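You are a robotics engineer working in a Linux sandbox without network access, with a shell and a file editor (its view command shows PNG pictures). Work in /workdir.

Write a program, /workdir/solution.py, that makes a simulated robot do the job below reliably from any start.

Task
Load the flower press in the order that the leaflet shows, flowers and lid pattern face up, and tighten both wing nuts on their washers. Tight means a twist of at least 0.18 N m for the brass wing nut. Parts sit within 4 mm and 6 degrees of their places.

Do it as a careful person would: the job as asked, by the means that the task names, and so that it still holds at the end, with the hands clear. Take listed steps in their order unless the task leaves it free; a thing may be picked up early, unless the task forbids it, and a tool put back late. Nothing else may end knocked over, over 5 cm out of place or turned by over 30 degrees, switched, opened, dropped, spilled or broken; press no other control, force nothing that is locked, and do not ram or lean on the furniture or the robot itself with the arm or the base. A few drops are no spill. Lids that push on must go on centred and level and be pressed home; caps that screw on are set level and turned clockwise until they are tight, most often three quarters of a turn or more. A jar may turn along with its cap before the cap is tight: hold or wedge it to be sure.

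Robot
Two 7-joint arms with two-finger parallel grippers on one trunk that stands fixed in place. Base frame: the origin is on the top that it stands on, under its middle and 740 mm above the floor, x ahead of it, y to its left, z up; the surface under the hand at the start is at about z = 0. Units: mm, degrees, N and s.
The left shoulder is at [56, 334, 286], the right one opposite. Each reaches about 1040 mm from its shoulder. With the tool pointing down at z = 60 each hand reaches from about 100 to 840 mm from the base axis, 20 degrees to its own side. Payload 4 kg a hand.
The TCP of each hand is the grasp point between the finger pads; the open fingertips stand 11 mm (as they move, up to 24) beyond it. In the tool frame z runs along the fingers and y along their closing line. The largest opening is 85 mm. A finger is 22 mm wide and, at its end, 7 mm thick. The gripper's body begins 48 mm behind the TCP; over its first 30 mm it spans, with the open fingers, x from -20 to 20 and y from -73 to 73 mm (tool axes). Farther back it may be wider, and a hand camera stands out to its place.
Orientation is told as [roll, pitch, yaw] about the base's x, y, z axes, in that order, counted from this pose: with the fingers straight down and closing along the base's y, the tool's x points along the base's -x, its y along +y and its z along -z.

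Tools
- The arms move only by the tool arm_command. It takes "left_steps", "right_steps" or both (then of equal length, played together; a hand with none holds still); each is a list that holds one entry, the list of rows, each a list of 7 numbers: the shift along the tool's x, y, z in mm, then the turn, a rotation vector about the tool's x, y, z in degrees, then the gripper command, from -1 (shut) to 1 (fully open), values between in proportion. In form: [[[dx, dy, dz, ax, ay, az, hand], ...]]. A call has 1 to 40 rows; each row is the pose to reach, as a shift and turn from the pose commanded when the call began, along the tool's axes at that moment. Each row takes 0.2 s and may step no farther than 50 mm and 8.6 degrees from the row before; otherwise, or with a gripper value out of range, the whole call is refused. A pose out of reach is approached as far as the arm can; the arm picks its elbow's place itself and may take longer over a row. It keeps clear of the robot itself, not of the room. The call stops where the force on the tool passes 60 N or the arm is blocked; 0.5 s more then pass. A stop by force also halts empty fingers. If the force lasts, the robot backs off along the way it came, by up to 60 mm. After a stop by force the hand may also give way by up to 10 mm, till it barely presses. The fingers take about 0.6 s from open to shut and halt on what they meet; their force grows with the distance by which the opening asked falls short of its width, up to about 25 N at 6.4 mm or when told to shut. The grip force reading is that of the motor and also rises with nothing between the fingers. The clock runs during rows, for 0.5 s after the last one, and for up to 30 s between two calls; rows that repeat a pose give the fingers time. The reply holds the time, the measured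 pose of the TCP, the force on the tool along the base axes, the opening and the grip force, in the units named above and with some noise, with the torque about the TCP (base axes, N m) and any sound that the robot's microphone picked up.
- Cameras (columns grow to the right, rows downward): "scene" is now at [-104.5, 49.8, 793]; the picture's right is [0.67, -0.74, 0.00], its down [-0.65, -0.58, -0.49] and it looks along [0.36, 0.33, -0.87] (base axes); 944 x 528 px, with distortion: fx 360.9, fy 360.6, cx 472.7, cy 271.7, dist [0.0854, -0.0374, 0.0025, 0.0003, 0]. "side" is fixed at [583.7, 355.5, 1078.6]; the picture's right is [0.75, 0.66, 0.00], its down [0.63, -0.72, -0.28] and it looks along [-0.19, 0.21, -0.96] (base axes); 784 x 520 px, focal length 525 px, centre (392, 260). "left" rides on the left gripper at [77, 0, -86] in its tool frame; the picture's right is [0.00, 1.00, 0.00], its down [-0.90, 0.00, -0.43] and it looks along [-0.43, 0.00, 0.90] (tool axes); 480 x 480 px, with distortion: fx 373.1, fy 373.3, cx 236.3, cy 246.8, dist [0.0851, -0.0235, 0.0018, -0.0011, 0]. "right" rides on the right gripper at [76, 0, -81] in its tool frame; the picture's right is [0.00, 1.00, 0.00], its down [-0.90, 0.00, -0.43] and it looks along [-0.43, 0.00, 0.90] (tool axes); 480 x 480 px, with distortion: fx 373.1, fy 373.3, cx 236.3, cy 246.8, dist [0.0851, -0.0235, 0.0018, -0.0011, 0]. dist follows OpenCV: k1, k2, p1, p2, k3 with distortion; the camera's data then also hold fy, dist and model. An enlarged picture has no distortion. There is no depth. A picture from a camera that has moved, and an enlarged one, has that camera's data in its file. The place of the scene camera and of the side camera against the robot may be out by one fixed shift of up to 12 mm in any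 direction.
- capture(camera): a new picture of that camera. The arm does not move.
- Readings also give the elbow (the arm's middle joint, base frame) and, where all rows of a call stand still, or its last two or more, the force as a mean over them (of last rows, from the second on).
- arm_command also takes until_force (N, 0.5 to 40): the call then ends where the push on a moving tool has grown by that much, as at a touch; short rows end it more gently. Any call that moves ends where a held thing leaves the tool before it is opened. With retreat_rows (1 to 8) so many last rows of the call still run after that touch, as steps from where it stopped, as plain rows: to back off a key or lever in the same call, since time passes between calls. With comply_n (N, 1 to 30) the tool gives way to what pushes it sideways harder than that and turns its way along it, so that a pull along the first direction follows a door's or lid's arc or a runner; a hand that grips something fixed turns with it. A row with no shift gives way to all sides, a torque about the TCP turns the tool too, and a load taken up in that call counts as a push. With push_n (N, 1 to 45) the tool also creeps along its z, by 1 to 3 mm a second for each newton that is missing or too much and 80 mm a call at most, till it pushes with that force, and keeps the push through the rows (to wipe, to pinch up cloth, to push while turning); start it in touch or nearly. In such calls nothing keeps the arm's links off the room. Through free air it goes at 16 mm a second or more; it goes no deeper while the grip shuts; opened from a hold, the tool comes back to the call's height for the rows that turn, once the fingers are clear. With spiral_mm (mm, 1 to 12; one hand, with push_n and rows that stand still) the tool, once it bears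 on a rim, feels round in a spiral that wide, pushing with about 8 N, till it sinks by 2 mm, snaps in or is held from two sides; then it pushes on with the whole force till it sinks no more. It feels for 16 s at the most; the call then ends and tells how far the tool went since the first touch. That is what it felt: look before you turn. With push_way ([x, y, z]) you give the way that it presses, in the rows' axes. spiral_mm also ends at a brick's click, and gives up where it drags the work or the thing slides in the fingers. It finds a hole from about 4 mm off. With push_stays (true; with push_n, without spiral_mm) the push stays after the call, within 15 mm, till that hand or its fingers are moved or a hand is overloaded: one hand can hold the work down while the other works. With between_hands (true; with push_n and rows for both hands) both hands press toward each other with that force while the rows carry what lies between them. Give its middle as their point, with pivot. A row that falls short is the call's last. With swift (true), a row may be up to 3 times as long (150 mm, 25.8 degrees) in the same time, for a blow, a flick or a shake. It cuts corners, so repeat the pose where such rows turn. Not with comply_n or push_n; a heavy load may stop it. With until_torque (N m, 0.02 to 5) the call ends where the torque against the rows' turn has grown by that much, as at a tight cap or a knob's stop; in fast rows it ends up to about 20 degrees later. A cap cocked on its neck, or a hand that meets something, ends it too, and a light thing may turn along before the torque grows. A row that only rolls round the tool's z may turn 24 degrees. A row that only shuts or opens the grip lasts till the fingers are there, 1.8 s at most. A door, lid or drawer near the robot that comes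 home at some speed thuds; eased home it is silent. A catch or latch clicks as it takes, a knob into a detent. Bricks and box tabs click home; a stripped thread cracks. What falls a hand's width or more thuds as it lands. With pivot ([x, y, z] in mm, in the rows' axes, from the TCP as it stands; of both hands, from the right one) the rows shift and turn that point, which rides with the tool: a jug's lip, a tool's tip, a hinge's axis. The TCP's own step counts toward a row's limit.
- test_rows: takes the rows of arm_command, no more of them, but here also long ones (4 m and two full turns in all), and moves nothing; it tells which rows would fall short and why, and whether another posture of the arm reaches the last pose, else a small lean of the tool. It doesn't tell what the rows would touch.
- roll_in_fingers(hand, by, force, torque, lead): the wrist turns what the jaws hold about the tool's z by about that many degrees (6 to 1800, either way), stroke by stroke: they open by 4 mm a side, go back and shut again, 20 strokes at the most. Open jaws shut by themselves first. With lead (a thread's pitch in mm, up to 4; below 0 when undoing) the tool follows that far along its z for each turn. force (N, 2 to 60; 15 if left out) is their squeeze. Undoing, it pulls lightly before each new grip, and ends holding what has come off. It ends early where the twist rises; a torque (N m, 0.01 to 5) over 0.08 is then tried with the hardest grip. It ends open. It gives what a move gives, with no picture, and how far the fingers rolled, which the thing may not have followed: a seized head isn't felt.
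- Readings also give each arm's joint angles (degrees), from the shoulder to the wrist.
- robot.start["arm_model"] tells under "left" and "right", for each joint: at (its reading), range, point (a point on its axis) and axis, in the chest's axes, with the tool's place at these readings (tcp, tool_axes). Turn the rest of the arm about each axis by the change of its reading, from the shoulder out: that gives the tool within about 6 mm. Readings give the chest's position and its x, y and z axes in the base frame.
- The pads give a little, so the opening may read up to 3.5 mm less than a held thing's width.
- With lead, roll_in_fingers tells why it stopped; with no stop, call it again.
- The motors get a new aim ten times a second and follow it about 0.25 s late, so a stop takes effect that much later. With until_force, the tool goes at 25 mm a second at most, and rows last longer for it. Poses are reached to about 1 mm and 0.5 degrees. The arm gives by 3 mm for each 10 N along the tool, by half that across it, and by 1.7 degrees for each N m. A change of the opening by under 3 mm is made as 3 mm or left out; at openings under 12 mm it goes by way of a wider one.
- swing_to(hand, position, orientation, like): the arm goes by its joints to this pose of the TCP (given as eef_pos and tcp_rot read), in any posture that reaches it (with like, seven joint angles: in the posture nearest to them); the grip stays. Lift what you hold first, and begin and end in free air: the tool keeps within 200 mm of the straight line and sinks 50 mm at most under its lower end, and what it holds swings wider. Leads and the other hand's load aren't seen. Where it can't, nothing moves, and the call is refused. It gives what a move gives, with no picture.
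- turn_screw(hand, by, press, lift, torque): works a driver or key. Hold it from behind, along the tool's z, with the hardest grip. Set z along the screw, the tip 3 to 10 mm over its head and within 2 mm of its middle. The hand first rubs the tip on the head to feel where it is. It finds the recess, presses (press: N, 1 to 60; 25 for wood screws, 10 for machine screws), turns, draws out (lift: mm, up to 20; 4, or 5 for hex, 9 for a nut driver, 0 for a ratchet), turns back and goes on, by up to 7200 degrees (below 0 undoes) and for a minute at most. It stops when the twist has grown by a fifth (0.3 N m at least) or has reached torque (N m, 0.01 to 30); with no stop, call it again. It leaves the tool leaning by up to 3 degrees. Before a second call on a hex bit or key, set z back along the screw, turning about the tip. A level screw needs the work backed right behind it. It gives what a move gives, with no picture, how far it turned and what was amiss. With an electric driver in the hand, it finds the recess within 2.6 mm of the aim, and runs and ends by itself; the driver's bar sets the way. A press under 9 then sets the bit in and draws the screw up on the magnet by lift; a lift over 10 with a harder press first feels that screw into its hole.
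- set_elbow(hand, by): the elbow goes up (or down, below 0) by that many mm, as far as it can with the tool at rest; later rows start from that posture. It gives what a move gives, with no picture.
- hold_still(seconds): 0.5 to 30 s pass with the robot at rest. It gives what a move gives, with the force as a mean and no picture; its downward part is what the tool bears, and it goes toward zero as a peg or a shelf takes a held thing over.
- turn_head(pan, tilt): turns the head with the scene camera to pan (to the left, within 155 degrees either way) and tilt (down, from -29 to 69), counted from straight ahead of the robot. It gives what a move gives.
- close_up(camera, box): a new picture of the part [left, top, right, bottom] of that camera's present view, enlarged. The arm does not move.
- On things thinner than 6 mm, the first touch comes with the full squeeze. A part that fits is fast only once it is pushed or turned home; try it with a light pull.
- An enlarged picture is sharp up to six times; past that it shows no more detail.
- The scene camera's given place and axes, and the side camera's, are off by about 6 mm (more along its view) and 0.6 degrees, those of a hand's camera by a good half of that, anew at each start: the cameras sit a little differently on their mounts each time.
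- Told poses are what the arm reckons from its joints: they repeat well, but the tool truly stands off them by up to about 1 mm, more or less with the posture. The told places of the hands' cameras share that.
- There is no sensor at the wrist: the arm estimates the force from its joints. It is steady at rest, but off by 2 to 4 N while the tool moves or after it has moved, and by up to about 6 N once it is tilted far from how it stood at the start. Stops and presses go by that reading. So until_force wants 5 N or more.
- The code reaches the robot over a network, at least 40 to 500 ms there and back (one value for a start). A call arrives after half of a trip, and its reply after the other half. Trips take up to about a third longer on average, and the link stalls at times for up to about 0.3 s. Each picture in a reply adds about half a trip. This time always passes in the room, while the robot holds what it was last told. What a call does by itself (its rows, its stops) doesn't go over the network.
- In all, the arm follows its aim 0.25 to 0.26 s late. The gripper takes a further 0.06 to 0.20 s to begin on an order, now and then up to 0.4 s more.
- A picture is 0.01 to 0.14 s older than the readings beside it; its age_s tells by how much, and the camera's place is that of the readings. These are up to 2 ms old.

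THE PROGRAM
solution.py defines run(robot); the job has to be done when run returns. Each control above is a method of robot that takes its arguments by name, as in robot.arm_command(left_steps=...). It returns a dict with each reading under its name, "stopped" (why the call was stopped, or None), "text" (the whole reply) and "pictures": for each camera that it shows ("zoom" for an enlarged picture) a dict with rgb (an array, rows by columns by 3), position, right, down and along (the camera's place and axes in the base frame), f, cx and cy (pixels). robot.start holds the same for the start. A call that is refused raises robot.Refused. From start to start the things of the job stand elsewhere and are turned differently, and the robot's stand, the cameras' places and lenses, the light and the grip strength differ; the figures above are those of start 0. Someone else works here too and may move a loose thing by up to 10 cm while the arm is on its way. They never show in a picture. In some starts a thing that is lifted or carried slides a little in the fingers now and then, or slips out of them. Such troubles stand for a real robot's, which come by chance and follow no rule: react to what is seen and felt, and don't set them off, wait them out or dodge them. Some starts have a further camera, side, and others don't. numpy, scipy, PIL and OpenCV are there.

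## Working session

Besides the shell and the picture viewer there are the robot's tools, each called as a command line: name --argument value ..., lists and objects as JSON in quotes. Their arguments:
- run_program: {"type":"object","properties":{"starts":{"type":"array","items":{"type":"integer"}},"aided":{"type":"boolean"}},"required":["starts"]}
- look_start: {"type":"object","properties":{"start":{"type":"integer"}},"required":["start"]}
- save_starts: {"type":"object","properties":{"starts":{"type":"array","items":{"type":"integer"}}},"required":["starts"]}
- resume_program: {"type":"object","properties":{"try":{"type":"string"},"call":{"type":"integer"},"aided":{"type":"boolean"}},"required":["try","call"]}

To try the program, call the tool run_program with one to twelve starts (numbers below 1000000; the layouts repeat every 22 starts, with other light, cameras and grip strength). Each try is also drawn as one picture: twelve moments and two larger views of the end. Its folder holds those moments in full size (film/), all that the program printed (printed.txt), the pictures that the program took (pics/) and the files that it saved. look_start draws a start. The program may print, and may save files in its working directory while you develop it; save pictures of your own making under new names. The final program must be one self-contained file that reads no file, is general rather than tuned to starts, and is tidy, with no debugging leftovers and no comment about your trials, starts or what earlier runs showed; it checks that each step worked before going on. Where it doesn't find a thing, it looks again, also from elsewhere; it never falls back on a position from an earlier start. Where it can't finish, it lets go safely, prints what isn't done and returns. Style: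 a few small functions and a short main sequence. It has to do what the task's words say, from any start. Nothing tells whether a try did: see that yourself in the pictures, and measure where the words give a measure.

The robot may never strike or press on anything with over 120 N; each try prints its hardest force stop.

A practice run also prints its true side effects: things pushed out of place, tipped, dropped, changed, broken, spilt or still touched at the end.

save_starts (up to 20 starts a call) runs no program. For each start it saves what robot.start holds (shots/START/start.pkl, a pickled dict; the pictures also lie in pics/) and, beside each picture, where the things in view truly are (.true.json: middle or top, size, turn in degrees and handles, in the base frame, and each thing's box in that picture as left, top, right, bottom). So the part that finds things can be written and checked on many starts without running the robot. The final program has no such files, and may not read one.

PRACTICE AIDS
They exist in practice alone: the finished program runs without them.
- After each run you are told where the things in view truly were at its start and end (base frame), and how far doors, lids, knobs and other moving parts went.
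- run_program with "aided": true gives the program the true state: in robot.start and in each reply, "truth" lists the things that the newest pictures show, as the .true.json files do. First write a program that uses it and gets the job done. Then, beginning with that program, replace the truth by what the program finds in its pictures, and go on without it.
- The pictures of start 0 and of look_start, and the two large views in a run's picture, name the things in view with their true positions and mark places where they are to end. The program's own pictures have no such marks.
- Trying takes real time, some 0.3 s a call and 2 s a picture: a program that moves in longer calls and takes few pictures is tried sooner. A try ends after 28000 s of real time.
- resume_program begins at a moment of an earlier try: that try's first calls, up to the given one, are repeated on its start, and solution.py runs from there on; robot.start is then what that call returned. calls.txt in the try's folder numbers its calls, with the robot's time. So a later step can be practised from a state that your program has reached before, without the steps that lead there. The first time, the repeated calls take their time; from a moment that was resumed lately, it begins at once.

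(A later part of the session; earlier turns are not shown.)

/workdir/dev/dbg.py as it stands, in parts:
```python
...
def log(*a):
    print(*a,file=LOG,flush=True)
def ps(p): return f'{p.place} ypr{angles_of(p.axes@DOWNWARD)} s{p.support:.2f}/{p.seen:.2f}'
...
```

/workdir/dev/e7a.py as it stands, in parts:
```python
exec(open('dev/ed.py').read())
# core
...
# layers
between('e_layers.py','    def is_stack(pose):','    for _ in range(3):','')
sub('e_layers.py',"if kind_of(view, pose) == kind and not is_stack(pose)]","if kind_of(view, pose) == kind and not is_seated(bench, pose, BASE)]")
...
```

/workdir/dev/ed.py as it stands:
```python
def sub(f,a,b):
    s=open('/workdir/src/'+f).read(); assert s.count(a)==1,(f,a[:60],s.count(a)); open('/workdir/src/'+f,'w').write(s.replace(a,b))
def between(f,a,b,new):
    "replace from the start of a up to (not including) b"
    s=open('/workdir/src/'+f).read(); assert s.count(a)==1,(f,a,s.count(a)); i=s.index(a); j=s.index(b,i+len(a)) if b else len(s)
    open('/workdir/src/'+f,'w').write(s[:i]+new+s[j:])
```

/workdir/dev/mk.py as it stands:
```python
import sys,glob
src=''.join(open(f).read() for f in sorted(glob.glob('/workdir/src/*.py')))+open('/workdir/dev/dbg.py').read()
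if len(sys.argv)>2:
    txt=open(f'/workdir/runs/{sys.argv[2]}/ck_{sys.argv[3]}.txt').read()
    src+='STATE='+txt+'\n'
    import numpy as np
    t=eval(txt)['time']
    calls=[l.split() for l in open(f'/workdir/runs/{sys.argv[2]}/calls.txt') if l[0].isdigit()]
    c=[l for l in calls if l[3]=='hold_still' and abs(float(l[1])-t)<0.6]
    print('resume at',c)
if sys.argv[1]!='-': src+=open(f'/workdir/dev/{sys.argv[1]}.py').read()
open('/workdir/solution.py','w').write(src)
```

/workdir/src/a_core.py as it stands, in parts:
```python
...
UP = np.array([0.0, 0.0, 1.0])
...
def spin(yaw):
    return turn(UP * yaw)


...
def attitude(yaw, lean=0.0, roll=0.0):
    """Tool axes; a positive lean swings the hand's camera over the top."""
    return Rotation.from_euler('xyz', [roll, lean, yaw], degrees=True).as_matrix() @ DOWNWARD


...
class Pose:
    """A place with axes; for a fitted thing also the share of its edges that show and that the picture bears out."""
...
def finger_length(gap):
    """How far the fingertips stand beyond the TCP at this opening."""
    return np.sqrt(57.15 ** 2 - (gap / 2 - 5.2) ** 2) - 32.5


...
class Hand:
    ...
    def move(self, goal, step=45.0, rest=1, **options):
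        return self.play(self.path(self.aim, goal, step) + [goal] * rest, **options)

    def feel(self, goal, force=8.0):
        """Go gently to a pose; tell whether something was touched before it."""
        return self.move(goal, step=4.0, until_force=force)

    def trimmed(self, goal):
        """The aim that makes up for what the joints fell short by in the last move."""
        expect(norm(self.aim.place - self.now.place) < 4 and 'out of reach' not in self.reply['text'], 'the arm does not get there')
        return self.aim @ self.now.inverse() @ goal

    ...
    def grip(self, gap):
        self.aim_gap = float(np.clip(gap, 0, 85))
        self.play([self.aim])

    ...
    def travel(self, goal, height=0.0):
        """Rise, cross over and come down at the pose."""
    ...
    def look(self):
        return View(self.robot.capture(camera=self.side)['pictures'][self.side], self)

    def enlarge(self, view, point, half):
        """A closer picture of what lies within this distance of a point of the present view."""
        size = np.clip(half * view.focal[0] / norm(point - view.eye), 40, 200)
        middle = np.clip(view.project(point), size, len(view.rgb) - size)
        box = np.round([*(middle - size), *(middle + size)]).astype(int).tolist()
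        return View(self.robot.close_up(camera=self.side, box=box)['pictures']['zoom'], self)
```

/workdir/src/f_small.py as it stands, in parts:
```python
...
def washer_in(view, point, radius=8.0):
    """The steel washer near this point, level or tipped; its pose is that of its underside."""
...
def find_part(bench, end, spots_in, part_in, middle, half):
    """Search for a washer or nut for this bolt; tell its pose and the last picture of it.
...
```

run_program --starts '[0,6,7,13,18,19,20,81]'

```text
start 0: the program ran to its end; ended at 725 s after 627 calls; force stops 0; side effects: none; picture: runs/037_start0/film.png
truly, at the start (base frame, mm): flower press base middle [422.0, 599.0, 33.0], turned 111.0 degrees; corrugated card layer middle [643.0, 649.0, 14.0], turned -176.0 degrees; blue daisy blotter middle [179.0, 503.0, 14.0], turned 175.0 degrees; corrugated card layer middle [185.0, 586.0, 14.0], turned 175.0 degrees; cream fern blotter middle [648.0, 566.0, 14.0], turned -176.0 degrees; corrugated card layer middle [653.0, 483.0, 14.0], turned -176.0 degrees; pink viola blotter middle [192.0, 669.0, 14.0], turned 175.0 degrees; corrugated card layer middle [172.0, 421.0, 14.0], turned 175.0 degrees; wooden press lid middle [658.0, 400.0, 17.0], turned -176.0 degrees; steel washer middle [457.0, 402.0, 16.0], turned 170.0 degrees; steel washer middle [408.0, 411.0, 16.0], turned 170.0 degrees; brass wing nut middle [350.0, 379.0, 6.0], turned -67.0 degrees; brass wing nut middle [342.0, 650.0, 6.0], turned 93.0 degrees; flower press leaflet middle [451.0, 209.0, 133.0], turned 173.0 degrees; ribbed drying rack middle [182.0, 545.0, 6.0], turned 175.0 degrees; white tray middle [580.0, -35.0, 12.0], turned 0.0 degrees
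truly, at the end (base frame, mm): flower press base middle [422.0, 599.0, 33.0], turned 111.0 degrees; corrugated card layer middle [422.0, 598.0, 25.0], turned -69.0 degrees; blue daisy blotter middle [422.0, 600.0, 21.0], turned -69.0 degrees; corrugated card layer middle [421.0, 598.0, 40.0], turned -69.0 degrees; cream fern blotter middle [424.0, 599.0, 29.0], turned 111.0 degrees; corrugated card layer middle [422.0, 600.0, 18.0], turned 111.0 degrees; pink viola blotter middle [422.0, 599.0, 36.0], turned -69.0 degrees; corrugated card layer middle [422.0, 599.0, 33.0], turned -69.0 degrees; wooden press lid middle [422.0, 599.0, 47.0], turned 110.0 degrees; steel washer middle [448.0, 530.0, 53.0], turned 176.0 degrees; steel washer middle [389.0, 414.0, 9.0], turned -10.0 degrees; brass wing nut middle [350.0, 379.0, 6.0], turned -67.0 degrees; brass wing nut middle [342.0, 650.0, 6.0], turned 93.0 degrees; flower press leaflet middle [451.0, 208.0, 133.0], turned 173.0 degrees; hardware block middle [433.0, 407.0, 8.0], turned 170.0 degrees; ribbed drying rack middle [182.0, 545.0, 6.0], turned 175.0 degrees
truly, parts that move: pink mailer left inner wall turns from 90 (shut) to 0 (open) degrees: 0 at the start, 0 to 0 on the way, 0 at the end; pink mailer left wall top turns from 90 (shut) to 0 (open) degrees: 0 at the start, 0 to 0 on the way, 0 at the end
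Trying again: the part has slipped out of the fingers.
Trying again: the part has slipped out of the fingers.
Trying again: the washer is not where it was.
Trying again: not all that is needed can be seen.
Trying again: the washer is not where it was.
Trying again: the washer is not where it was.
Trying again: the washer is not where it was.
Trying again: the hand met something on its way to the part.
Trying again: the washer is not where it was.
Trying again: the washer is not where it was.
Trying again: the washer is not where it was.

start 6: the program ran to its end; ended at 1179 s after 806 calls; force stops 0; side effects: none; picture: runs/037_start6/film.png
truly, at the start (base frame, mm): flower press base middle [407.0, 576.0, 33.0], turned 26.0 degrees; corrugated card layer middle [655.0, 653.0, 14.0], turned 178.0 degrees; blue daisy blotter middle [197.0, 476.0, 14.0], turned -176.0 degrees; corrugated card layer middle [191.0, 559.0, 14.0], turned -176.0 degrees; cream fern blotter middle [652.0, 571.0, 14.0], turned 178.0 degrees; corrugated card layer middle [649.0, 488.0, 14.0], turned 178.0 degrees; pink viola blotter middle [185.0, 642.0, 14.0], turned -176.0 degrees; corrugated card layer middle [203.0, 393.0, 14.0], turned -176.0 degrees; wooden press lid middle [646.0, 405.0, 17.0], turned 178.0 degrees; steel washer middle [442.0, 373.0, 16.0], turned -178.0 degrees; steel washer middle [392.0, 372.0, 16.0], turned -178.0 degrees; brass wing nut middle [346.0, 681.0, 6.0], turned 143.0 degrees; brass wing nut middle [408.0, 471.0, 6.0], turned -153.0 degrees; flower press leaflet middle [355.0, 213.0, 133.0], turned -177.0 degrees; white tray middle [580.0, -35.0, 12.0], turned 0.0 degrees; pressing block middle [290.0, -200.0, 18.0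], turned 20.0 degrees
truly, at the end (base frame, mm): flower press base middle [401.0, 574.0, 33.0], turned 23.0 degrees; corrugated card layer middle [401.0, 573.0, 25.0], turned 23.0 degrees; blue daisy blotter middle [400.0, 574.0, 21.0], turned -157.0 degrees; corrugated card layer middle [400.0, 574.0, 33.0], turned 23.0 degrees; cream fern blotter middle [401.0, 574.0, 29.0], turned -157.0 degrees; corrugated card layer middle [400.0, 574.0, 18.0], turned -157.0 degrees; pink viola blotter middle [400.0, 573.0, 36.0], turned -156.0 degrees; corrugated card layer middle [400.0, 573.0, 40.0], turned -157.0 degrees; wooden press lid middle [400.0, 573.0, 47.0], turned -157.0 degrees; steel washer middle [442.0, 373.0, 16.0], turned -178.0 degrees; steel washer middle [350.0, 551.0, 53.0], turned -35.0 degrees; brass wing nut middle [346.0, 681.0, 6.0], turned 143.0 degrees; brass wing nut middle [408.0, 471.0, 6.0], turned -153.0 degrees; flower press leaflet middle [355.0, 213.0, 133.0], turned -177.0 degrees; hardware block middle [417.0, 372.0, 8.0], turned -178.0 degrees; ribbed drying rack middle [651.0, 529.0, 6.0], turned 178.0 degrees
truly, parts that move: pink mailer left inner wall turns from 90 (shut) to 0 (open) degrees: 0 at the start, 0 to 0 on the way, 0 at the end; pink mailer left wall top turns from 90 (shut) to 0 (open) degrees: 0 at the start, 0 to 0 on the way, 0 at the end
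Trying again: the part has slipped out of the fingers.
Trying again: the part has slipped out of the fingers.
Trying again: the part does not go over the bolt.
Trying again: the part does not go over the bolt.
Trying again: the part has slipped out of the fingers.
Trying again: the part has slipped out of the fingers.
Trying again: the part does not go over the bolt.
Trying again: the part does not go over the bolt.
Trying again: the part does not go over the bolt.
Trying again: the part has slipped out of the fingers.

start 7: the program ran to its end; ended at 1092 s after 927 calls; force stops 0; side effects: none; picture: runs/037_start7/film.png
truly, at the start (base frame, mm): flower press base middle [421.0, 593.0, 33.0], turned 125.0 degrees; corrugated card layer middle [643.0, 671.0, 14.0], turned 180.0 degrees; blue daisy blotter middle [164.0, 508.0, 14.0], turned 173.0 degrees; corrugated card layer middle [173.0, 591.0, 14.0], turned 173.0 degrees; cream fern blotter middle [642.0, 588.0, 14.0], turned 180.0 degrees; corrugated card layer middle [641.0, 505.0, 14.0], turned 180.0 degrees; pink viola blotter middle [183.0, 673.0, 14.0], turned 173.0 degrees; corrugated card layer middle [154.0, 426.0, 14.0], turned 173.0 degrees; wooden press lid middle [641.0, 422.0, 17.0], turned 180.0 degrees; steel washer middle [445.0, 402.0, 16.0], turned -180.0 degrees; steel washer middle [395.0, 402.0, 16.0], turned -180.0 degrees; brass wing nut middle [402.0, 453.0, 6.0], turned 165.0 degrees; brass wing nut middle [427.0, 713.0, 6.0], turned -13.0 degrees; flower press leaflet middle [404.0, 219.0, 133.0], turned 168.0 degrees; white tray middle [580.0, -35.0, 12.0], turned 0.0 degrees; ribbed drying rack middle [168.0, 549.0, 6.0], turned 173.0 degrees
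truly, at the end (base frame, mm): flower press base middle [421.0, 592.0, 33.0], turned 125.0 degrees; corrugated card layer middle [422.0, 592.0, 25.0], turned -55.0 degrees; blue daisy blotter middle [421.0, 593.0, 21.0], turned 125.0 degrees; corrugated card layer middle [422.0, 592.0, 33.0], turned 125.0 degrees; cream fern blotter middle [421.0, 593.0, 29.0], turned 125.0 degrees; corrugated card layer middle [421.0, 593.0, 18.0], turned 125.0 degrees; pink viola blotter middle [421.0, 592.0, 36.0], turned 125.0 degrees; corrugated card layer middle [422.0, 594.0, 40.0], turned 125.0 degrees; wooden press lid middle [421.0, 593.0, 47.0], turned -55.0 degrees; steel washer middle [476.0, 391.0, 9.0], turned -177.0 degrees; steel washer middle [464.0, 532.0, 53.0], turned 179.0 degrees; brass wing nut middle [402.0, 453.0, 6.0], turned 165.0 degrees; brass wing nut middle [427.0, 713.0, 6.0], turned -13.0 degrees; flower press leaflet middle [404.0, 219.0, 133.0], turned 168.0 degrees; white tray middle [580.0, -35.0, 12.0], turned 0.0 degrees; hardware block middle [436.0, 382.0, 8.0], turned -173.0 degrees
truly, parts that move: pink mailer left inner wall turns from 90 (shut) to 0 (open) degrees: 0 at the start, 0 to 0 on the way, 0 at the end
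Trying again: the layer does not lie on the stack.
Trying again: the layer does not lie on the stack.
Trying again: the part has slipped out of the fingers.
Trying again: the part has slipped out of the fingers.
Trying again: the washer is not where it was.
Trying again: not all that is needed can be seen.
Trying again: the washer is not where it was.
Trying again: not all that is needed can be seen.
Trying again: not all that is needed can be seen.
Trying again: the washer is not where it was.
Trying again: not all that is needed can be seen.
Trying again: the fingers closed on nothing.
Trying again: the washer is not where it was.

start 13: the program crashed; ended at 856 s after 616 calls; force stops 0; side effects: none; picture: runs/037_start13/film.png
truly, at the start (base frame, mm): flower press base middle [403.0, 606.0, 33.0], turned 44.0 degrees; corrugated card layer middle [632.0, 664.0, 14.0], turned -174.0 degrees; blue daisy blotter middle [173.0, 513.0, 14.0], turned -177.0 degrees; corrugated card layer middle [168.0, 595.0, 14.0], turned -177.0 degrees; cream fern blotter middle [641.0, 582.0, 14.0], turned -174.0 degrees; corrugated card layer middle [649.0, 499.0, 14.0], turned -174.0 degrees; pink viola blotter middle [163.0, 678.0, 14.0], turned -177.0 degrees; corrugated card layer middle [178.0, 430.0, 14.0], turned -177.0 degrees; wooden press lid middle [657.0, 416.0, 17.0], turned -174.0 degrees; steel washer middle [466.0, 397.0, 16.0], turned -176.0 degrees; steel washer middle [416.0, 394.0, 16.0], turned -176.0 degrees; brass wing nut middle [475.0, 491.0, 6.0], turned -55.0 degrees; brass wing nut middle [517.0, 559.0, 6.0], turned 90.0 degrees; flower press leaflet middle [401.0, 232.0, 133.0], turned -178.0 degrees; pink mailer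 left front ear middle [-117.0, 654.0, 2.0], turned to -0.0 degrees (shut 90.0, open 0.0); white tray middle [580.0, -35.0, 12.0], turned 0.0 degrees
truly, at the end (base frame, mm): 
truly, parts that move: pink mailer left front ear turns from 90 (shut) to 0 (open) degrees: -0 at the start, -0 to -0 on the way, -0 at the end; pink mailer left inner wall turns from 90 (shut) to 0 (open) degrees: 0 at the start, 0 to 0 on the way, 0 at the end; pink mailer left wall top turns from 90 (shut) to 0 (open) degrees: 0 at the start, 0 to 0 on the way, 0 at the end
Trying again: the part has slipped out of the fingers.
Trying again: the part has slipped out of the fingers.
Trying again: the lid layer is not where it was.
Trying again: the part has slipped out of the fingers.
Trying again: the part has slipped out of the fingers.
Trying again: the part has slipped out of the fingers.
Trying again: the fingers met something beside the part.
Trying again: the fingers met something beside the part.
Trying again: the part has slipped out of the fingers.
Trying again: the fingers closed on nothing.
Trying again: the arm does not get there.
Trying again: row 1 steps farther than a row can; nothing moved.
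Trying again: row 1 steps farther than a row can; nothing moved.
Trying again: row 1 steps farther than a row can; nothing moved.
Trying again: row 1 steps farther than a row can; nothing moved.
Trying again: row 1 steps farther than a row can; nothing moved.
Trying again: row 1 steps farther than a row can; nothing moved.
Trying again: row 1 steps farther than a row can; nothing moved.
Trying again: row 1 steps farther than a row can; nothing moved.
Traceback (most recent call last):
  File "solution.py", line 1567, in run
    bench.look_at(bench.press.place,380)
    ~~~~~~~~~~~~~^^^^^^^^^^^^^^^^^^^^^^^
  File "solution.py", line 630, in look_at
    hand.travel(stance, stance.place[2])
    ~~~~~~~~~~~^^^^^^^^^^^^^^^^^^^^^^^^^
  File "solution.py", line 307, in travel
    expect(not self.play(rows + self.crossing(start, over) + [over] * 2), 'the arm was stopped on its way')
               ~~~~~~~~~^^^^^^^^^^^^^^^^^^^^^^^^^^^^^^^^^^^^^^^^^^^^^^^^
  File "solution.py", line 217, in play
    self.note(self.robot.arm_command(**{f'{self.side}_steps': [rows]}, **options))
              ~~~~~~~~~~~~~~~~~~~~~~^^^^^^^^^^^^^^^^^^^^^^^^^^^^^^^^^^^^^^^^^^^^^
  File "solution.py", line 1548, in arm_command
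    return s.r.arm_command(**kw)
           ~~~~~~~~~~~~~~~^^^^^^
Refused: row 1 steps farther than a row can; nothing moved

start 18: the program crashed; ended at 592 s after 460 calls; force stops 0; side effects: none; picture: runs/037_start18/film.png
truly, at the start (base frame, mm): flower press base middle [420.0, 508.0, 33.0], turned 180.0 degrees; corrugated card layer middle [633.0, 672.0, 14.0], turned -175.0 degrees; blue daisy blotter middle [215.0, 493.0, 14.0], turned 179.0 degrees; corrugated card layer middle [216.0, 576.0, 14.0], turned 179.0 degrees; cream fern blotter middle [639.0, 590.0, 14.0], turned -175.0 degrees; corrugated card layer middle [646.0, 507.0, 14.0], turned -175.0 degrees; pink viola blotter middle [218.0, 659.0, 14.0], turned 179.0 degrees; corrugated card layer middle [213.0, 410.0, 14.0], turned 179.0 degrees; wooden press lid middle [653.0, 424.0, 17.0], turned -175.0 degrees; steel washer middle [454.0, 379.0, 16.0], turned 178.0 degrees; steel washer middle [404.0, 381.0, 16.0], turned 178.0 degrees; brass wing nut middle [473.0, 447.0, 6.0], turned 149.0 degrees; brass wing nut middle [471.0, 595.0, 6.0], turned -68.0 degrees; flower press leaflet middle [457.0, 209.0, 133.0], turned 173.0 degrees; ribbed drying rack middle [643.0, 548.0, 6.0], turned -175.0 degrees; hardware block middle [429.0, 380.0, 8.0], turned 178.0 degrees
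truly, at the end (base frame, mm): flower press base middle [420.0, 508.0, 33.0], turned -180.0 degrees; corrugated card layer middle [420.0, 509.0, 40.0], turned -180.0 degrees; blue daisy blotter middle [421.0, 508.0, 21.0], turned 179.0 degrees; corrugated card layer middle [421.0, 508.0, 25.0], turned 180.0 degrees; cream fern blotter middle [420.0, 508.0, 29.0], turned 180.0 degrees; corrugated card layer middle [420.0, 508.0, 18.0], turned 180.0 degrees; pink viola blotter middle [420.0, 508.0, 36.0], turned -180.0 degrees; corrugated card layer middle [420.0, 508.0, 33.0], turned -180.0 degrees; wooden press lid middle [420.0, 508.0, 47.0], turned 180.0 degrees; steel washer middle [451.0, 381.0, 16.0], turned 178.0 degrees; steel washer middle [414.0, 422.0, 1.0], turned 164.0 degrees; brass wing nut middle [473.0, 447.0, 6.0], turned 149.0 degrees; brass wing nut middle [471.0, 595.0, 6.0], turned -68.0 degrees; hardware block middle [426.0, 381.0, 8.0], turned 178.0 degrees; flower press leaflet middle [479.0, 190.0, 133.0], turned 174.0 degrees; ribbed drying rack middle [215.0, 535.0, 6.0], turned 179.0 degrees
truly, parts that move: pink mailer left inner wall turns from 90 (shut) to 0 (open) degrees: 0 at the start, 0 to 0 on the way, 0 at the end
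Trying again: the part has slipped out of the fingers.
Trying again: the part has slipped out of the fingers.
Trying again: the part has slipped out of the fingers.
Trying again: the fingers met something beside the part.
Trying again: the arm was stopped on its way.
Trying again: the arm does not get there.
Trying again: the washer is not where it was.
Trying again: the washer is not where it was.
Trying again: row 1 steps farther than a row can; nothing moved.
Trying again: row 1 steps farther than a row can; nothing moved.
Trying again: row 1 steps farther than a row can; nothing moved.
Traceback (most recent call last):
  File "solution.py", line 1567, in run
    bench.look_at(bench.press.place,380)
    ~~~~~~~~~~~~~^^^^^^^^^^^^^^^^^^^^^^^
  File "solution.py", line 630, in look_at
    hand.travel(stance, stance.place[2])
    ~~~~~~~~~~~^^^^^^^^^^^^^^^^^^^^^^^^^
  File "solution.py", line 307, in travel
    expect(not self.play(rows + self.crossing(start, over) + [over] * 2), 'the arm was stopped on its way')
               ~~~~~~~~~^^^^^^^^^^^^^^^^^^^^^^^^^^^^^^^^^^^^^^^^^^^^^^^^
  File "solution.py", line 217, in play
    self.note(self.robot.arm_command(**{f'{self.side}_steps': [rows]}, **options))
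              ~~~~~~~~~~~~~~~~~~~~~~^^^^^^^^^^^^^^^^^^^^^^^^^^^^^^^^^^^^^^^^^^^^^
  File "solution.py", line 1548, in arm_command
    return s.r.arm_command(**kw)
           ~~~~~~~~~~~~~~~^^^^^^
Refused: row 1 steps farther than a row can; nothing moved

start 19: the program crashed; ended at 767 s after 553 calls; force stops 0; side effects: none; picture: runs/037_start19/film.png
truly, at the start (base frame, mm): flower press base middle [422.0, 491.0, 33.0], turned 167.0 degrees; corrugated card layer middle [642.0, 655.0, 14.0], turned 177.0 degrees; blue daisy blotter middle [199.0, 494.0, 14.0], turned -172.0 degrees; corrugated card layer middle [187.0, 576.0, 14.0], turned -172.0 degrees; cream fern blotter middle [637.0, 572.0, 14.0], turned 177.0 degrees; corrugated card layer middle [633.0, 489.0, 14.0], turned 177.0 degrees; pink viola blotter middle [176.0, 659.0, 14.0], turned -172.0 degrees; corrugated card layer middle [210.0, 412.0, 14.0], turned -172.0 degrees; wooden press lid middle [628.0, 406.0, 17.0], turned 177.0 degrees; steel washer middle [445.0, 402.0, 16.0], turned -180.0 degrees; steel washer middle [395.0, 402.0, 16.0], turned -180.0 degrees; brass wing nut middle [371.0, 636.0, 6.0], turned 81.0 degrees; brass wing nut middle [416.0, 571.0, 6.0], turned 5.0 degrees; flower press leaflet middle [400.0, 217.0, 133.0], turned 173.0 degrees; white tray middle [580.0, -35.0, 12.0], turned 0.0 degrees; pressing block middle [290.0, -200.0, 18.0], turned 20.0 degrees
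truly, at the end (base frame, mm): flower press base middle [422.0, 491.0, 33.0], turned 167.0 degrees; corrugated card layer middle [422.0, 491.0, 25.0], turned 166.0 degrees; blue daisy blotter middle [422.0, 491.0, 21.0], turned 167.0 degrees; corrugated card layer middle [422.0, 491.0, 33.0], turned 167.0 degrees; cream fern blotter middle [422.0, 491.0, 29.0], turned -13.0 degrees; corrugated card layer middle [422.0, 491.0, 18.0], turned -13.0 degrees; pink viola blotter middle [422.0, 491.0, 36.0], turned 167.0 degrees; corrugated card layer middle [422.0, 491.0, 40.0], turned 167.0 degrees; wooden press lid middle [423.0, 490.0, 47.0], turned -13.0 degrees; steel washer middle [493.0, 475.0, 53.0], turned 179.0 degrees; steel washer middle [376.0, 402.0, 9.0], turned 2.0 degrees; brass wing nut middle [371.0, 636.0, 6.0], turned 81.0 degrees; brass wing nut middle [416.0, 571.0, 6.0], turned 5.0 degrees; flower press leaflet middle [379.0, 171.0, 133.0], turned 168.0 degrees; hardware block middle [420.0, 402.0, 8.0], turned -180.0 degrees; white tray middle [581.0, -43.0, 12.0], turned 1.0 degrees
truly, parts that move: pink mailer left inner wall turns from 90 (shut) to 0 (open) degrees: 0 at the start, 0 to 0 on the way, 0 at the end
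Trying again: the part has slipped out of the fingers.
Trying again: the washer is not where it was.
Trying again: the washer is not where it was.
Trying again: the washer is not where it was.
Trying again: the washer is not where it was.
Trying again: the washer is not where it was.
Trying again: the washer is not where it was.
Trying again: the washer is not where it was.
Trying again: the washer is not where it was.
Traceback (most recent call last):
  File "solution.py", line 1567, in run
    bench.look_at(bench.press.place,380)
    ~~~~~~~~~~~~~^^^^^^^^^^^^^^^^^^^^^^^
  File "solution.py", line 630, in look_at
    hand.travel(stance, stance.place[2])
    ~~~~~~~~~~~^^^^^^^^^^^^^^^^^^^^^^^^^
  File "solution.py", line 307, in travel
    expect(not self.play(rows + self.crossing(start, over) + [over] * 2), 'the arm was stopped on its way')
               ~~~~~~~~~^^^^^^^^^^^^^^^^^^^^^^^^^^^^^^^^^^^^^^^^^^^^^^^^
  File "solution.py", line 217, in play
    self.note(self.robot.arm_command(**{f'{self.side}_steps': [rows]}, **options))
              ~~~~~~~~~~~~~~~~~~~~~~^^^^^^^^^^^^^^^^^^^^^^^^^^^^^^^^^^^^^^^^^^^^^
  File "solution.py", line 1548, in arm_command
    return s.r.arm_command(**kw)
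           ~~~~~~~~~~~~~~~^^^^^^
Refused: row 1 steps farther than a row can; nothing moved

start 20: the program ran to its end; ended at 825 s after 611 calls; force stops 0; side effects: none; picture: runs/037_start20/film.png
truly, at the start (base frame, mm): flower press base middle [430.0, 541.0, 33.0], turned -60.0 degrees; corrugated card layer middle [654.0, 613.0, 14.0], turned 175.0 degrees; blue daisy blotter middle [202.0, 479.0, 14.0], turned -177.0 degrees; corrugated card layer middle [199.0, 562.0, 14.0], turned -177.0 degrees; cream fern blotter middle [647.0, 530.0, 14.0], turned 175.0 degrees; corrugated card layer middle [641.0, 448.0, 14.0], turned 175.0 degrees; pink viola blotter middle [195.0, 645.0, 14.0], turned -177.0 degrees; corrugated card layer middle [206.0, 396.0, 14.0], turned -177.0 degrees; wooden press lid middle [634.0, 365.0, 17.0], turned 175.0 degrees; steel washer middle [441.0, 381.0, 16.0], turned -179.0 degrees; steel washer middle [391.0, 380.0, 16.0], turned -179.0 degrees; brass wing nut middle [401.0, 673.0, 6.0], turned -141.0 degrees; brass wing nut middle [531.0, 617.0, 6.0], turned -96.0 degrees; flower press leaflet middle [540.0, 216.0, 133.0], turned -180.0 degrees; white tray middle [580.0, -35.0, 12.0], turned 0.0 degrees; hardware block middle [416.0, 380.0, 8.0], turned -179.0 degrees
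truly, at the end (base frame, mm): flower press base middle [430.0, 542.0, 33.0], turned -60.0 degrees; corrugated card layer middle [431.0, 542.0, 25.0], turned 120.0 degrees; blue daisy blotter middle [430.0, 542.0, 21.0], turned 120.0 degrees; corrugated card layer middle [430.0, 541.0, 40.0], turned 121.0 degrees; cream fern blotter middle [431.0, 542.0, 29.0], turned -60.0 degrees; corrugated card layer middle [430.0, 542.0, 18.0], turned -59.0 degrees; pink viola blotter middle [430.0, 541.0, 36.0], turned 121.0 degrees; corrugated card layer middle [430.0, 543.0, 33.0], turned 120.0 degrees; wooden press lid middle [430.0, 542.0, 47.0], turned -60.0 degrees; steel washer middle [467.0, 478.0, 53.0], turned -180.0 degrees; steel washer middle [416.0, 375.0, 9.0], turned 0.0 degrees; brass wing nut middle [401.0, 673.0, 6.0], turned -141.0 degrees; brass wing nut middle [531.0, 617.0, 6.0], turned -96.0 degrees; flower press leaflet middle [561.0, 178.0, 133.0], turned 174.0 degrees; hardware block middle [415.0, 374.0, 8.0], turned 178.0 degrees; white tray middle [580.0, -35.0, 12.0], turned 0.0 degrees
truly, parts that move: pink mailer left inner wall turns from 90 (shut) to 0 (open) degrees: 0 at the start, 0 to 0 on the way, 0 at the end; pink mailer left wall top turns from 90 (shut) to 0 (open) degrees: 0 at the start, 0 to 0 on the way, 0 at the end
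Trying again: the part has slipped out of the fingers.
Trying again: the part has slipped out of the fingers.
Trying again: the fingers met something beside the part.
Trying again: the arm was stopped on its way.
Trying again: the fingers met something beside the part.
Trying again: the washer is not where it was.
Trying again: the washer is not where it was.
Trying again: the washer is not where it was.
Trying again: the washer is not where it was.
Trying again: the washer is not where it was.
Trying again: not all that is needed can be seen.

start 81: the program crashed; ended at 485 s after 295 calls; force stops 0; side effects: none; picture: runs/037_start81/film.png
truly, at the start (base frame, mm): flower press base middle [610.0, -615.0, 33.0], turned -3.0 degrees; corrugated card layer middle [708.0, -764.0, 14.0], turned 97.0 degrees; blue daisy blotter middle [538.0, -328.0, 14.0], turned 91.0 degrees; corrugated card layer middle [621.0, -327.0, 14.0], turned 91.0 degrees; cream fern blotter middle [626.0, -774.0, 14.0], turned 97.0 degrees; corrugated card layer middle [543.0, -783.0, 14.0], turned 97.0 degrees; pink viola blotter middle [704.0, -326.0, 14.0], turned 91.0 degrees; corrugated card layer middle [455.0, -329.0, 14.0], turned 91.0 degrees; wooden press lid middle [461.0, -793.0, 17.0], turned 97.0 degrees; steel washer middle [426.0, -588.0, 16.0], turned 69.0 degrees; steel washer middle [443.0, -541.0, 16.0], turned 69.0 degrees; brass wing nut middle [677.0, -532.0, 6.0], turned -134.0 degrees; brass wing nut middle [574.0, -520.0, 6.0], turned -143.0 degrees; mailer leaflet middle [219.0, 70.0, 133.0], turned 90.0 degrees; pink mailer left lid wing middle [452.0, -26.0, 2.0], turned to 0.0 degrees (shut 90.0, open 0.0); pink mailer tuck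 flap middle [372.0, 80.0, 2.0], turned to -0.0 degrees (shut 90.0, open 0.0)
truly, at the end (base frame, mm): flower press base middle [610.0, -614.0, 33.0], turned -3.0 degrees; corrugated card layer middle [611.0, -615.0, 25.0], turned 177.0 degrees; blue daisy blotter middle [611.0, -615.0, 21.0], turned -3.0 degrees; corrugated card layer middle [611.0, -614.0, 18.0], turned -2.0 degrees; cream fern blotter middle [611.0, -614.0, 29.0], turned 177.0 degrees; corrugated card layer middle [611.0, -614.0, 33.0], turned -3.0 degrees; pink viola blotter middle [611.0, -614.0, 37.0], turned -3.0 degrees; corrugated card layer middle [678.0, -675.0, 2.0], turned -2.0 degrees; wooden press lid middle [461.0, -793.0, 17.0], turned 97.0 degrees; steel washer middle [426.0, -588.0, 16.0], turned 69.0 degrees; steel washer middle [443.0, -541.0, 16.0], turned 69.0 degrees; brass wing nut middle [677.0, -532.0, 6.0], turned -134.0 degrees; brass wing nut middle [574.0, -520.0, 6.0], turned -143.0 degrees; ribbed drying rack middle [585.0, -779.0, 6.0], turned 97.0 degrees; hardware block middle [435.0, -564.0, 8.0], turned 69.0 degrees; mailer leaflet middle [219.0, 70.0, 133.0], turned 90.0 degrees
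truly, parts that move: pink mailer left lid wing turns from 90 (shut) to 0 (open) degrees: 0 at the start, 0 to 0 on the way, 0 at the end; pink mailer tuck flap turns from 90 (shut) to 0 (open) degrees: -0 at the start, -0 to -0 on the way, -0 at the end; pink mailer left inner wall turns from 90 (shut) to 0 (open) degrees: 0 at the start, 0 to 0 on the way, 0 at the end
Trying again: the part has slipped out of the fingers.
Trying again: the part has slipped out of the fingers.
Trying again: the layer caught on a bolt.
Trying again: the part has slipped out of the fingers.
Traceback (most recent call last):
  File "solution.py", line 1562, in run
    if not achieve(bench, steps[0][1]): break
           ~~~~~~~^^^^^^^^^^^^^^^^^^^^
  File "solution.py", line 1463, in achieve
    step()
    ~~~~^^
  File "solution.py", line 973, in load_layer
    fallen = bench.left_at is not None and freed_layer(bench, kind)
                                           ~~~~~~~~~~~^^^^^^^^^^^^^
  File "solution.py", line 895, in freed_layer
    shove_clear(bench, view, layer)
    ~~~~~~~~~~~^^^^^^^^^^^^^^^^^^^^
  File "solution.py", line 880, in shove_clear
    hand.move(hand.aim - shift / 10 + UP * 40, step=10)
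              ~~~~~~~~~^~~~~~~~~~~~
TypeError: unsupported operand type(s) for -: 'Pose' and 'float'
```

```bash
cd /workdir; sh(){ awk '/INJECT/{c++} c>='$2 runs/037_start$1/log.txt | grep -v "board\|^bolts\|^top\|WASHER ON" | sed 's/ypr//; s/ F \[.*q / q /; s/  */ /g' | cut -c1-140 | head -$3; }; echo == 0; sh 0 2 22; echo == 19; sh 19 1 14; echo == 18; sh 18 3 22
```

```text
== 0
INJECT 0 [408.5, 412.0, 112.6]
TROUBLE the part has slipped out of the fingers 414.7 injected: the held thing left the tool
part? [422.77 598.18 58.6 ] [422.36 594.81 62.55] [0. 0. 0.] s0.28/1.00
part? [432.6 573.13 58.6 ] [422.36 594.81 62.55] [0. 0. 0.] s0.28/1.00
part? [412.93 622.33 58.6 ] [422.36 594.81 62.55] [0. 0. 0.] s0.28/1.00
part? [389.58 414.71 15. ] [390.98 414.11 23.34] [0. 0. 0.] s0.64/1.00
part? [458.58 403.71 15. ] [457.57 402.85 16.08] [0. 0. 0.] s0.98/1.00
again [457.16 402.47 15.48] [0. 0. 0.] s0.89/1.00
deck [432.69 407.49 8. ] [170.28 0. 0. ] s0.97/1.00
washer [457.76 402.52 15.24] [0. 0. 0.] s0.95/1.00
440s at grip [457.8 402. 36. ] [-99.8 0.2 0. ] err [ 0.29 -0.07 0.11] gap 31.9 q [-15 38 -7 114 9 29 -78] 
441s gripped [457.9 402. 36.2] [-99.8 0.2 0. ] err [ 0.39 -0.07 0.31] gap 19.9 q [-15 37 -7 114 9 29 -78] 
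held [0.42 0.23 0.35] [ 0.21 -0.26 -0.19] 0.98 0.62 19.9 0 0
held [0.02 0.07 0.07] [ 1.15 -0.08 0.26] 0.99 0.61 19.9 0 0
tip [-0.36 -0.38 0. ] 0.84
451s lowered [448.1 530. 78.3] [-100.9 -0.4 -0.2] err [0.51 0.07 0.27] gap 19.9 q [-34 35 -9 106 8 40 -59] 
held [0.02 0.1 0.12] [ 0.47 0.09 -0. ] 0.93 0.61 19.9 0 0
part [-0.03 -0.33 -7.19] 0.5
DONE fit the first washer 455.0
part? [414.41 625.95 58.6 ] [413.98 625.73 62.29] [0. 0. 0.] s0.35/1.00
part? [423.33 600.96 58.6 ] [423.44 600.81 61.35] [0. 0. 0.] s0.36/1.00
part? [433.14 575.98 58.6 ] [423.44 600.81 61.35] [0. 0. 0.] s0.36/1.00
== 19
INJECT 0 [394.6, 401.7, 112.7]
TROUBLE the part has slipped out of the fingers 454.9 injected: the held thing left the tool
part? [449.37 483.78 58.6 ] [448.69 482.54 62.6 ] [0. 0. 0.] s0.30/1.00
part? [423.43 490.04 58.6 ] [422.8 488.82 61.13] [0. 0. 0.] s0.32/1.00
part? [396.59 496.3 58.6 ] [422.8 488.82 61.13] [0. 0. 0.] s0.32/1.00
part? [376.76 403.36 15. ] [377. 402.36 20.18] [0. 0. 0.] s0.72/1.00
again [376.33 402.2 8.25] [0. 0. 0.] s0.87/1.00
deck [413.48 403.02 8. ] [-0.29 0. 0. ] s0.85/1.00
washer [376.11 401.72 8.75] [0. 0. 0.] s0.93/1.00
low grip [369.33 389.98 28.42] [ 60. -61. 180.] s0.00/0.00 14
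washer [376.11 401.72 8.75] [0. 0. 0.] s0.00/0.00
TROUBLE the washer is not where it was 484.4 None
part? [449.15 483.46 58.6 ] [448.33 482.68 62.3 ] [0. 0. 0.] s0.30/1.00
part? [422.32 489.72 58.6 ] [422.43 489.04 60.92] [0. 0. 0.] s0.31/1.00
== 18
INJECT 2 [375.1, 443.9, 113.1]
TROUBLE the part has slipped out of the fingers 434.9 injected: the held thing left the tool
part? [418.49 508.02 58.6 ] [418.33 507.27 60.69] [0. 0. 0.] s0.43/1.00
part? [391.65 508.02 58.6 ] [391.42 507.13 63.71] [0. 0. 0.] s0.47/1.00
part? [445.33 508.02 58.6 ] [391.42 507.13 63.71] [0. 0. 0.] s0.47/1.00
part? [410.47 424.27 15. ] [411.21 422.6 12.11] [0. 0. 0.] s0.73/1.00
again [412.57 421.35 1.83] [0. 0. 0.] s1.00/1.00
deck [427.3 430.06 8. ] [176.93 0. 0. ] s0.36/1.00
washer [413.42 421.47 0.64] [0. 0. 0.] s0.94/1.00
low grip [426.51 417.96 20.32] [165. -61. 180.] s0.00/0.00 7
washer [413.85 421.52 0.88] [0. 0. 0.] s0.96/1.00
463s touched [439. 414.9 28.9] [-15.6 60.8 -0.4] err [0. 0. 0.] gap 31.9 q [ 9 77 25 58 -2 105 -153] stopped in row 5 (left hand): the force
TROUBLE the fingers met something beside the part 462.9 stopped in row 5 (left hand): the force on the tool changed by as much as was asked;
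part? [391.67 508.02 58.6 ] [391.62 506.95 64.32] [0. 0. 0.] s0.43/1.00
part? [418.5 508.02 58.6 ] [418.55 507.12 61.14] [0. 0. 0.] s0.44/1.00
part? [445.33 507.13 58.6 ] [418.55 507.12 61.14] [0. 0. 0.] s0.44/1.00
part? [410.55 424.31 15. ] [412.71 421.16 0.4 ] [0. 0. 0.] s0.92/1.00
again [412.7 421.21 1.42] [0. 0. 0.] s1.00/1.00
deck [420.55 433.13 8. ] [0.08 0. 0. ] s0.53/1.00
washer [413.23 421.61 0.62] [0. 0. 0.] s0.93/1.00
low grip [420. 409.88 20.29] [120. -61. 180.] s0.00/0.00 12
TROUBLE the arm was stopped on its way 488.6 stopped in row 11 (left hand): the arm was blocked (hand on something outside); the commanded p
```

```bash
cd /workdir && cat dev/x7.py; grep -h "TRIAL\|RESULT" runs/035_start*/log.txt | cut -c1-150 | head -40; sh(){ awk '/'"$2"'/{c++} c>='$3 runs/037_start$1/log.txt | grep -v "board\|^bolts\|^top\|WASHER ON\|part? .* 58.6" | sed 's/ypr//; s/ F \[.*q / q /; s/  */ /g' | cut -c1-140 | head -$4; }; echo == 6; sh 6 "DONE load layer 8" 1 34
```

```text
import zlib
def run(robot):
    rng=np.random.default_rng(zlib.crc32(robot.start['pictures']['scene']['rgb'].tobytes()))
    side = 'left' if robot.start['pictures']['scene']['along'][1] > 0 else 'right'
    bench=Bench(Hand(robot,side));hand=bench.hand
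    bench.calibrate()
    hand.grip(32)
    washer, view = find_part(bench, washer_spots, washer_in, UP, 22)
    way = (bench.press.place - washer.place) * [1, 1, 0]; way/=norm(way); bench.open_side=way
    line = max(closing_line(view, washer) + np.array([0, 180]), key=lambda line: bench.merit(rim_grip(washer, line)))
    hand.travel(rim_grip(washer, line) @ Pose([0, 0, -50]))
    washer = washer_in(close_look(bench, washer.place, 22), washer.place, 10)
    bench.pinch(washer, WASHER_CORNERS, rim_grip(washer, line), WASHER_WIDTH, 3.5)
    home=bench.press.place*[1,1,0]
    hand.travel(Pose(home+UP*(BASE+26.5),hand.aim.axes));bench.release(32)
    spot=home+UP*BASE
    yaw=max((bench.press.yaw+90,bench.press.yaw-90),key=lambda y:bench.merit(Pose(spot+UP*20,attitude(y,62))))
    log('yaw',yaw,hand.ease(Pose(spot+UP*20,attitude(yaw,62))))
    for trial in range(14):
        lean=rng.choice([52,58,64,70]);dx=rng.choice([-2,0,2]);seq=[(22,19,16),(22,19,16),(23,20,17,14),(24,21,18,15)][rng.integers(4)]
        axes=attitude(yaw,lean)
        at=lambda p,z:Pose(p+UP*z+spin(yaw)@[dx,0,0],axes)@Pose([11,0,-finger_length(20)])
        hand.travel(at(spot,0)@Pose([0,0,-50]))
        w=locate(hand.enlarge(hand.look(),spot,34),WASHER,[Pose(spot)],24,0.4,(2,2,0,0,0,0));spot=w.place
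        if w.support<0.6: log('lost');break
        hand.move(at(spot,9));hand.feel(hand.trimmed(at(spot,-5)),6)
        z=hand.now.at([-11,0,finger_length(32)])[2]-BASE;F=hand.force[2]
        gs=[]
        for g in seq: hand.grip(g);gs.append((hand.gap,hand.reply[side+'_gripper_force']))
        held=hand.now.inverse()@w;res=[]
        try:
            hand.move(hand.aim+UP*20,step=7)
            for k in range(2):
                v=hand.enlarge(hand.look(),(hand.now@held).place,26)
                p=refine([v],WASHER,v.tool@held,(3,3,3,12,12,0),3,0.3);p=refine([v],WASHER,p,(2,2,2,8,8,0),1,0.2)
                d=p.place-(v.tool@held).place
                res.append(f'{p.support:.2f} d{d.round(1)} t{p.tilt:.0f} g{hand.gap}')
                if p.support<0.7: break
                if k==0:
                    a=hand.aim;hand.move(a+UP*60+spin(yaw)@[10,0,0],rest=0);hand.move(a,rest=2)
        except Trouble as t: res.append('SLIP')
        log('T',lean,dx,seq[-1],f'z{z:.1f} F{F}',gs,res)
        try:
            hand.move(at(home+UP*BASE if len(res)==2 and p.support>0.7 else spot,2.5),step=6)
            if len(res)==2 and p.support>0.7: spot=home+UP*BASE
        except Trouble: pass
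        hand.grip(32)
    hand.move(hand.aim+UP*100)
== 6
DONE load layer 8 (lid) 429.7
part? [550. 266.39 15. ] [550.46 273.73 14.6 ] [0. 0. 0.] s0.39/1.00
part? [359.43 675.44 15. ] [343.82 678.77 -5.18] [0. 0. 0.] s0.32/1.00
part? [391.43 373.44 15. ] [391.95 372.16 14.16] [0. 0. 0.] s0.95/1.00
again [392. 371.92 15. ] [0. 0. 0.] s0.97/1.00
deck [416.8 372.96 8. ] [1.43 0. 0. ] s0.98/1.00
washer [391.64 371.78 15.06] [0. 0. 0.] s0.96/1.00
463s at grip [391.5 371.8 35.3] [-88.6 0.1 -0.1] err [-0.12 0.57 -0.02] gap 32.0 q [ -3 32 6 128 -9 20 -75] 
464s gripped [391.3 371.8 35.3] [-88.6 0.1 -0.1] err [-0.32 0.57 -0.02] gap 20.2 q [ -3 32 6 128 -9 20 -75] 
held [-0.58 0.26 0.38] [ 0.47 -0.03 0.23] 0.97 0.63 20.2 0 0
INJECT 5 [341.3, 544.0, 113.8]
TROUBLE the part has slipped out of the fingers 473.2 injected: the held thing left the tool
part? [367.34 498.03 15. ] [369.07 496.14 0.72] [0. 0. 0.] s0.87/1.00
again [369.51 496.15 1.19] [0. 0. 0.] s1.00/1.00
deck [401.62 500.57 8. ] [25.93 0. 0. ] s0.37/1.00
washer [368.88 495.87 0.4 ] [0. 0. 0.] s0.98/0.88
low grip [380.61 489.1 20.07] [150. -61. 180.] s0.00/0.00 11
washer [369.16 495.55 0.15] [0. 0. 0.] s0.95/1.00
508s at grip [381.7 489.1 20.8] [-30.1 61.1 -0.1] err [0.31 0.14 0.91] gap 32.0 q [ 6 69 16 80 17 84 -154] 
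512s gripped [380.8 489.5 21.2] [-29.9 61.2 0.2] err [-0.59 0.54 1.31] gap 19.4 q [ 6 69 16 80 17 84 -154] 
held [-0.01 0.61 0.03] [-0.27 0.05 0.14] 0.94 0.64 19.4 0 0
held [-0.09 0.03 -0.14] [0.43 0.08 0.02] 0.97 0.63 19.1 0 0
tip [-0.05 2.52 0. ] 0.59
held [-0.03 0.01 -0.05] [0.71 0.02 0.05] 0.97 0.63 19.1 0 0
tip [0.08 2.48 0. ] 0.54
held [-0. -0.02 0.05] [ 0.87 0.22 -0.03] 0.94 0.64 19.1 0 0
tip [0.23 3.68 0. ] 0.49
held [ 0.05 -0.03 0.1 ] [ 0.19 -0.18 -0.17] 0.96 0.64 19.1 0 0
tip [0.3 3.44 0. ] 0.56
TROUBLE the part does not go over the bolt 559.0 None
part? [368.67 496.83 15. ] [369.66 496.39 0.77] [0. 0. 0.] s1.00/1.00
again [369.52 497.31 0.99] [0. 0. 0.] s0.67/1.00
part? [373.59 500.63 15. ] [370.38 497.11 0.25] [0. 0. 0.] s0.88/1.00
again [370.18 496.38 0.71] [0. 0. 0.] s1.00/1.00
```

```bash
cd /workdir && python - <<'EOF'
exec(open('dev/ed.py').read())
sub('e_layers.py',"hand.move(hand.aim - shift / 10 + UP * 40, step=10)","hand.move(hand.aim + (UP * 40 - shift / 10), step=10)")
s=open('dev/x7.py').read()
s=s.replace("find_part(bench, washer_spots","find_part(bench, 1, washer_spots").replace("range(14)","range(9)")
s=s.replace("lean=rng.choice([52,58,64,70]);dx=rng.choice([-2,0,2]);seq=[(22,19,16),(22,19,16),(23,20,17,14),(24,21,18,15)][rng.integers(4)]","lean=[46,39,32][trial%3];dx=rng.choice([-3,-1.5,0,1]);seq=(22,19,16)")
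s=s.replace("    hand.move(hand.aim+UP*100)\n","""    hand.move(hand.aim+UP*100)
    side_way=spin(yaw)[:,0]
    def see(spot):
        hand.grip(40)
        hand.travel(Pose(spot+UP*95,attitude(yaw)))
        return washer_in(hand.enlarge(hand.look(),spot,50),spot,38)
    ax=bench.press.axes[:,0]
    for shift,deep in ((ax*25,0),(ax*-25,1.5),(side_way*-50,1.5),(ax*40,0),(ax*-40,1.5),(ax*40,3)):
        w=see(spot)
        if w.support<0.7: log('lost',ps(w));break
        hand.grip(0)
        on=Pose(w.place+UP*(2+finger_length(0)),attitude(yaw))
        hand.move(on+UP*8);hand.feel(hand.trimmed(on+UP*-6),6)
        z=hand.now.place[2]-on.place[2];F=hand.force.copy()
        hand.move(hand.aim+UP*-deep);F1=hand.force.copy()
        try: hand.move(hand.aim+shift,step=4)
        except Trouble: log('left')
        F2=hand.force.copy()
        try: hand.move(hand.aim+UP*20,step=7)
        except Trouble: log('left')
        spot=w.place+shift
        if abs(shift@side_way)>10: spot[2]=0
        w2=see(spot);spot=w2.place
        log('D',shift.round(),deep,f'z{z:.1f}',F,F1,F2,'moved',(w2.place-w.place).round(1),round(w2.support,2),round(w2.tilt))
""")
open('dev/x10.py','w').write(s)
EOF
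python dev/mk.py x10
```

```text
(no output)
```

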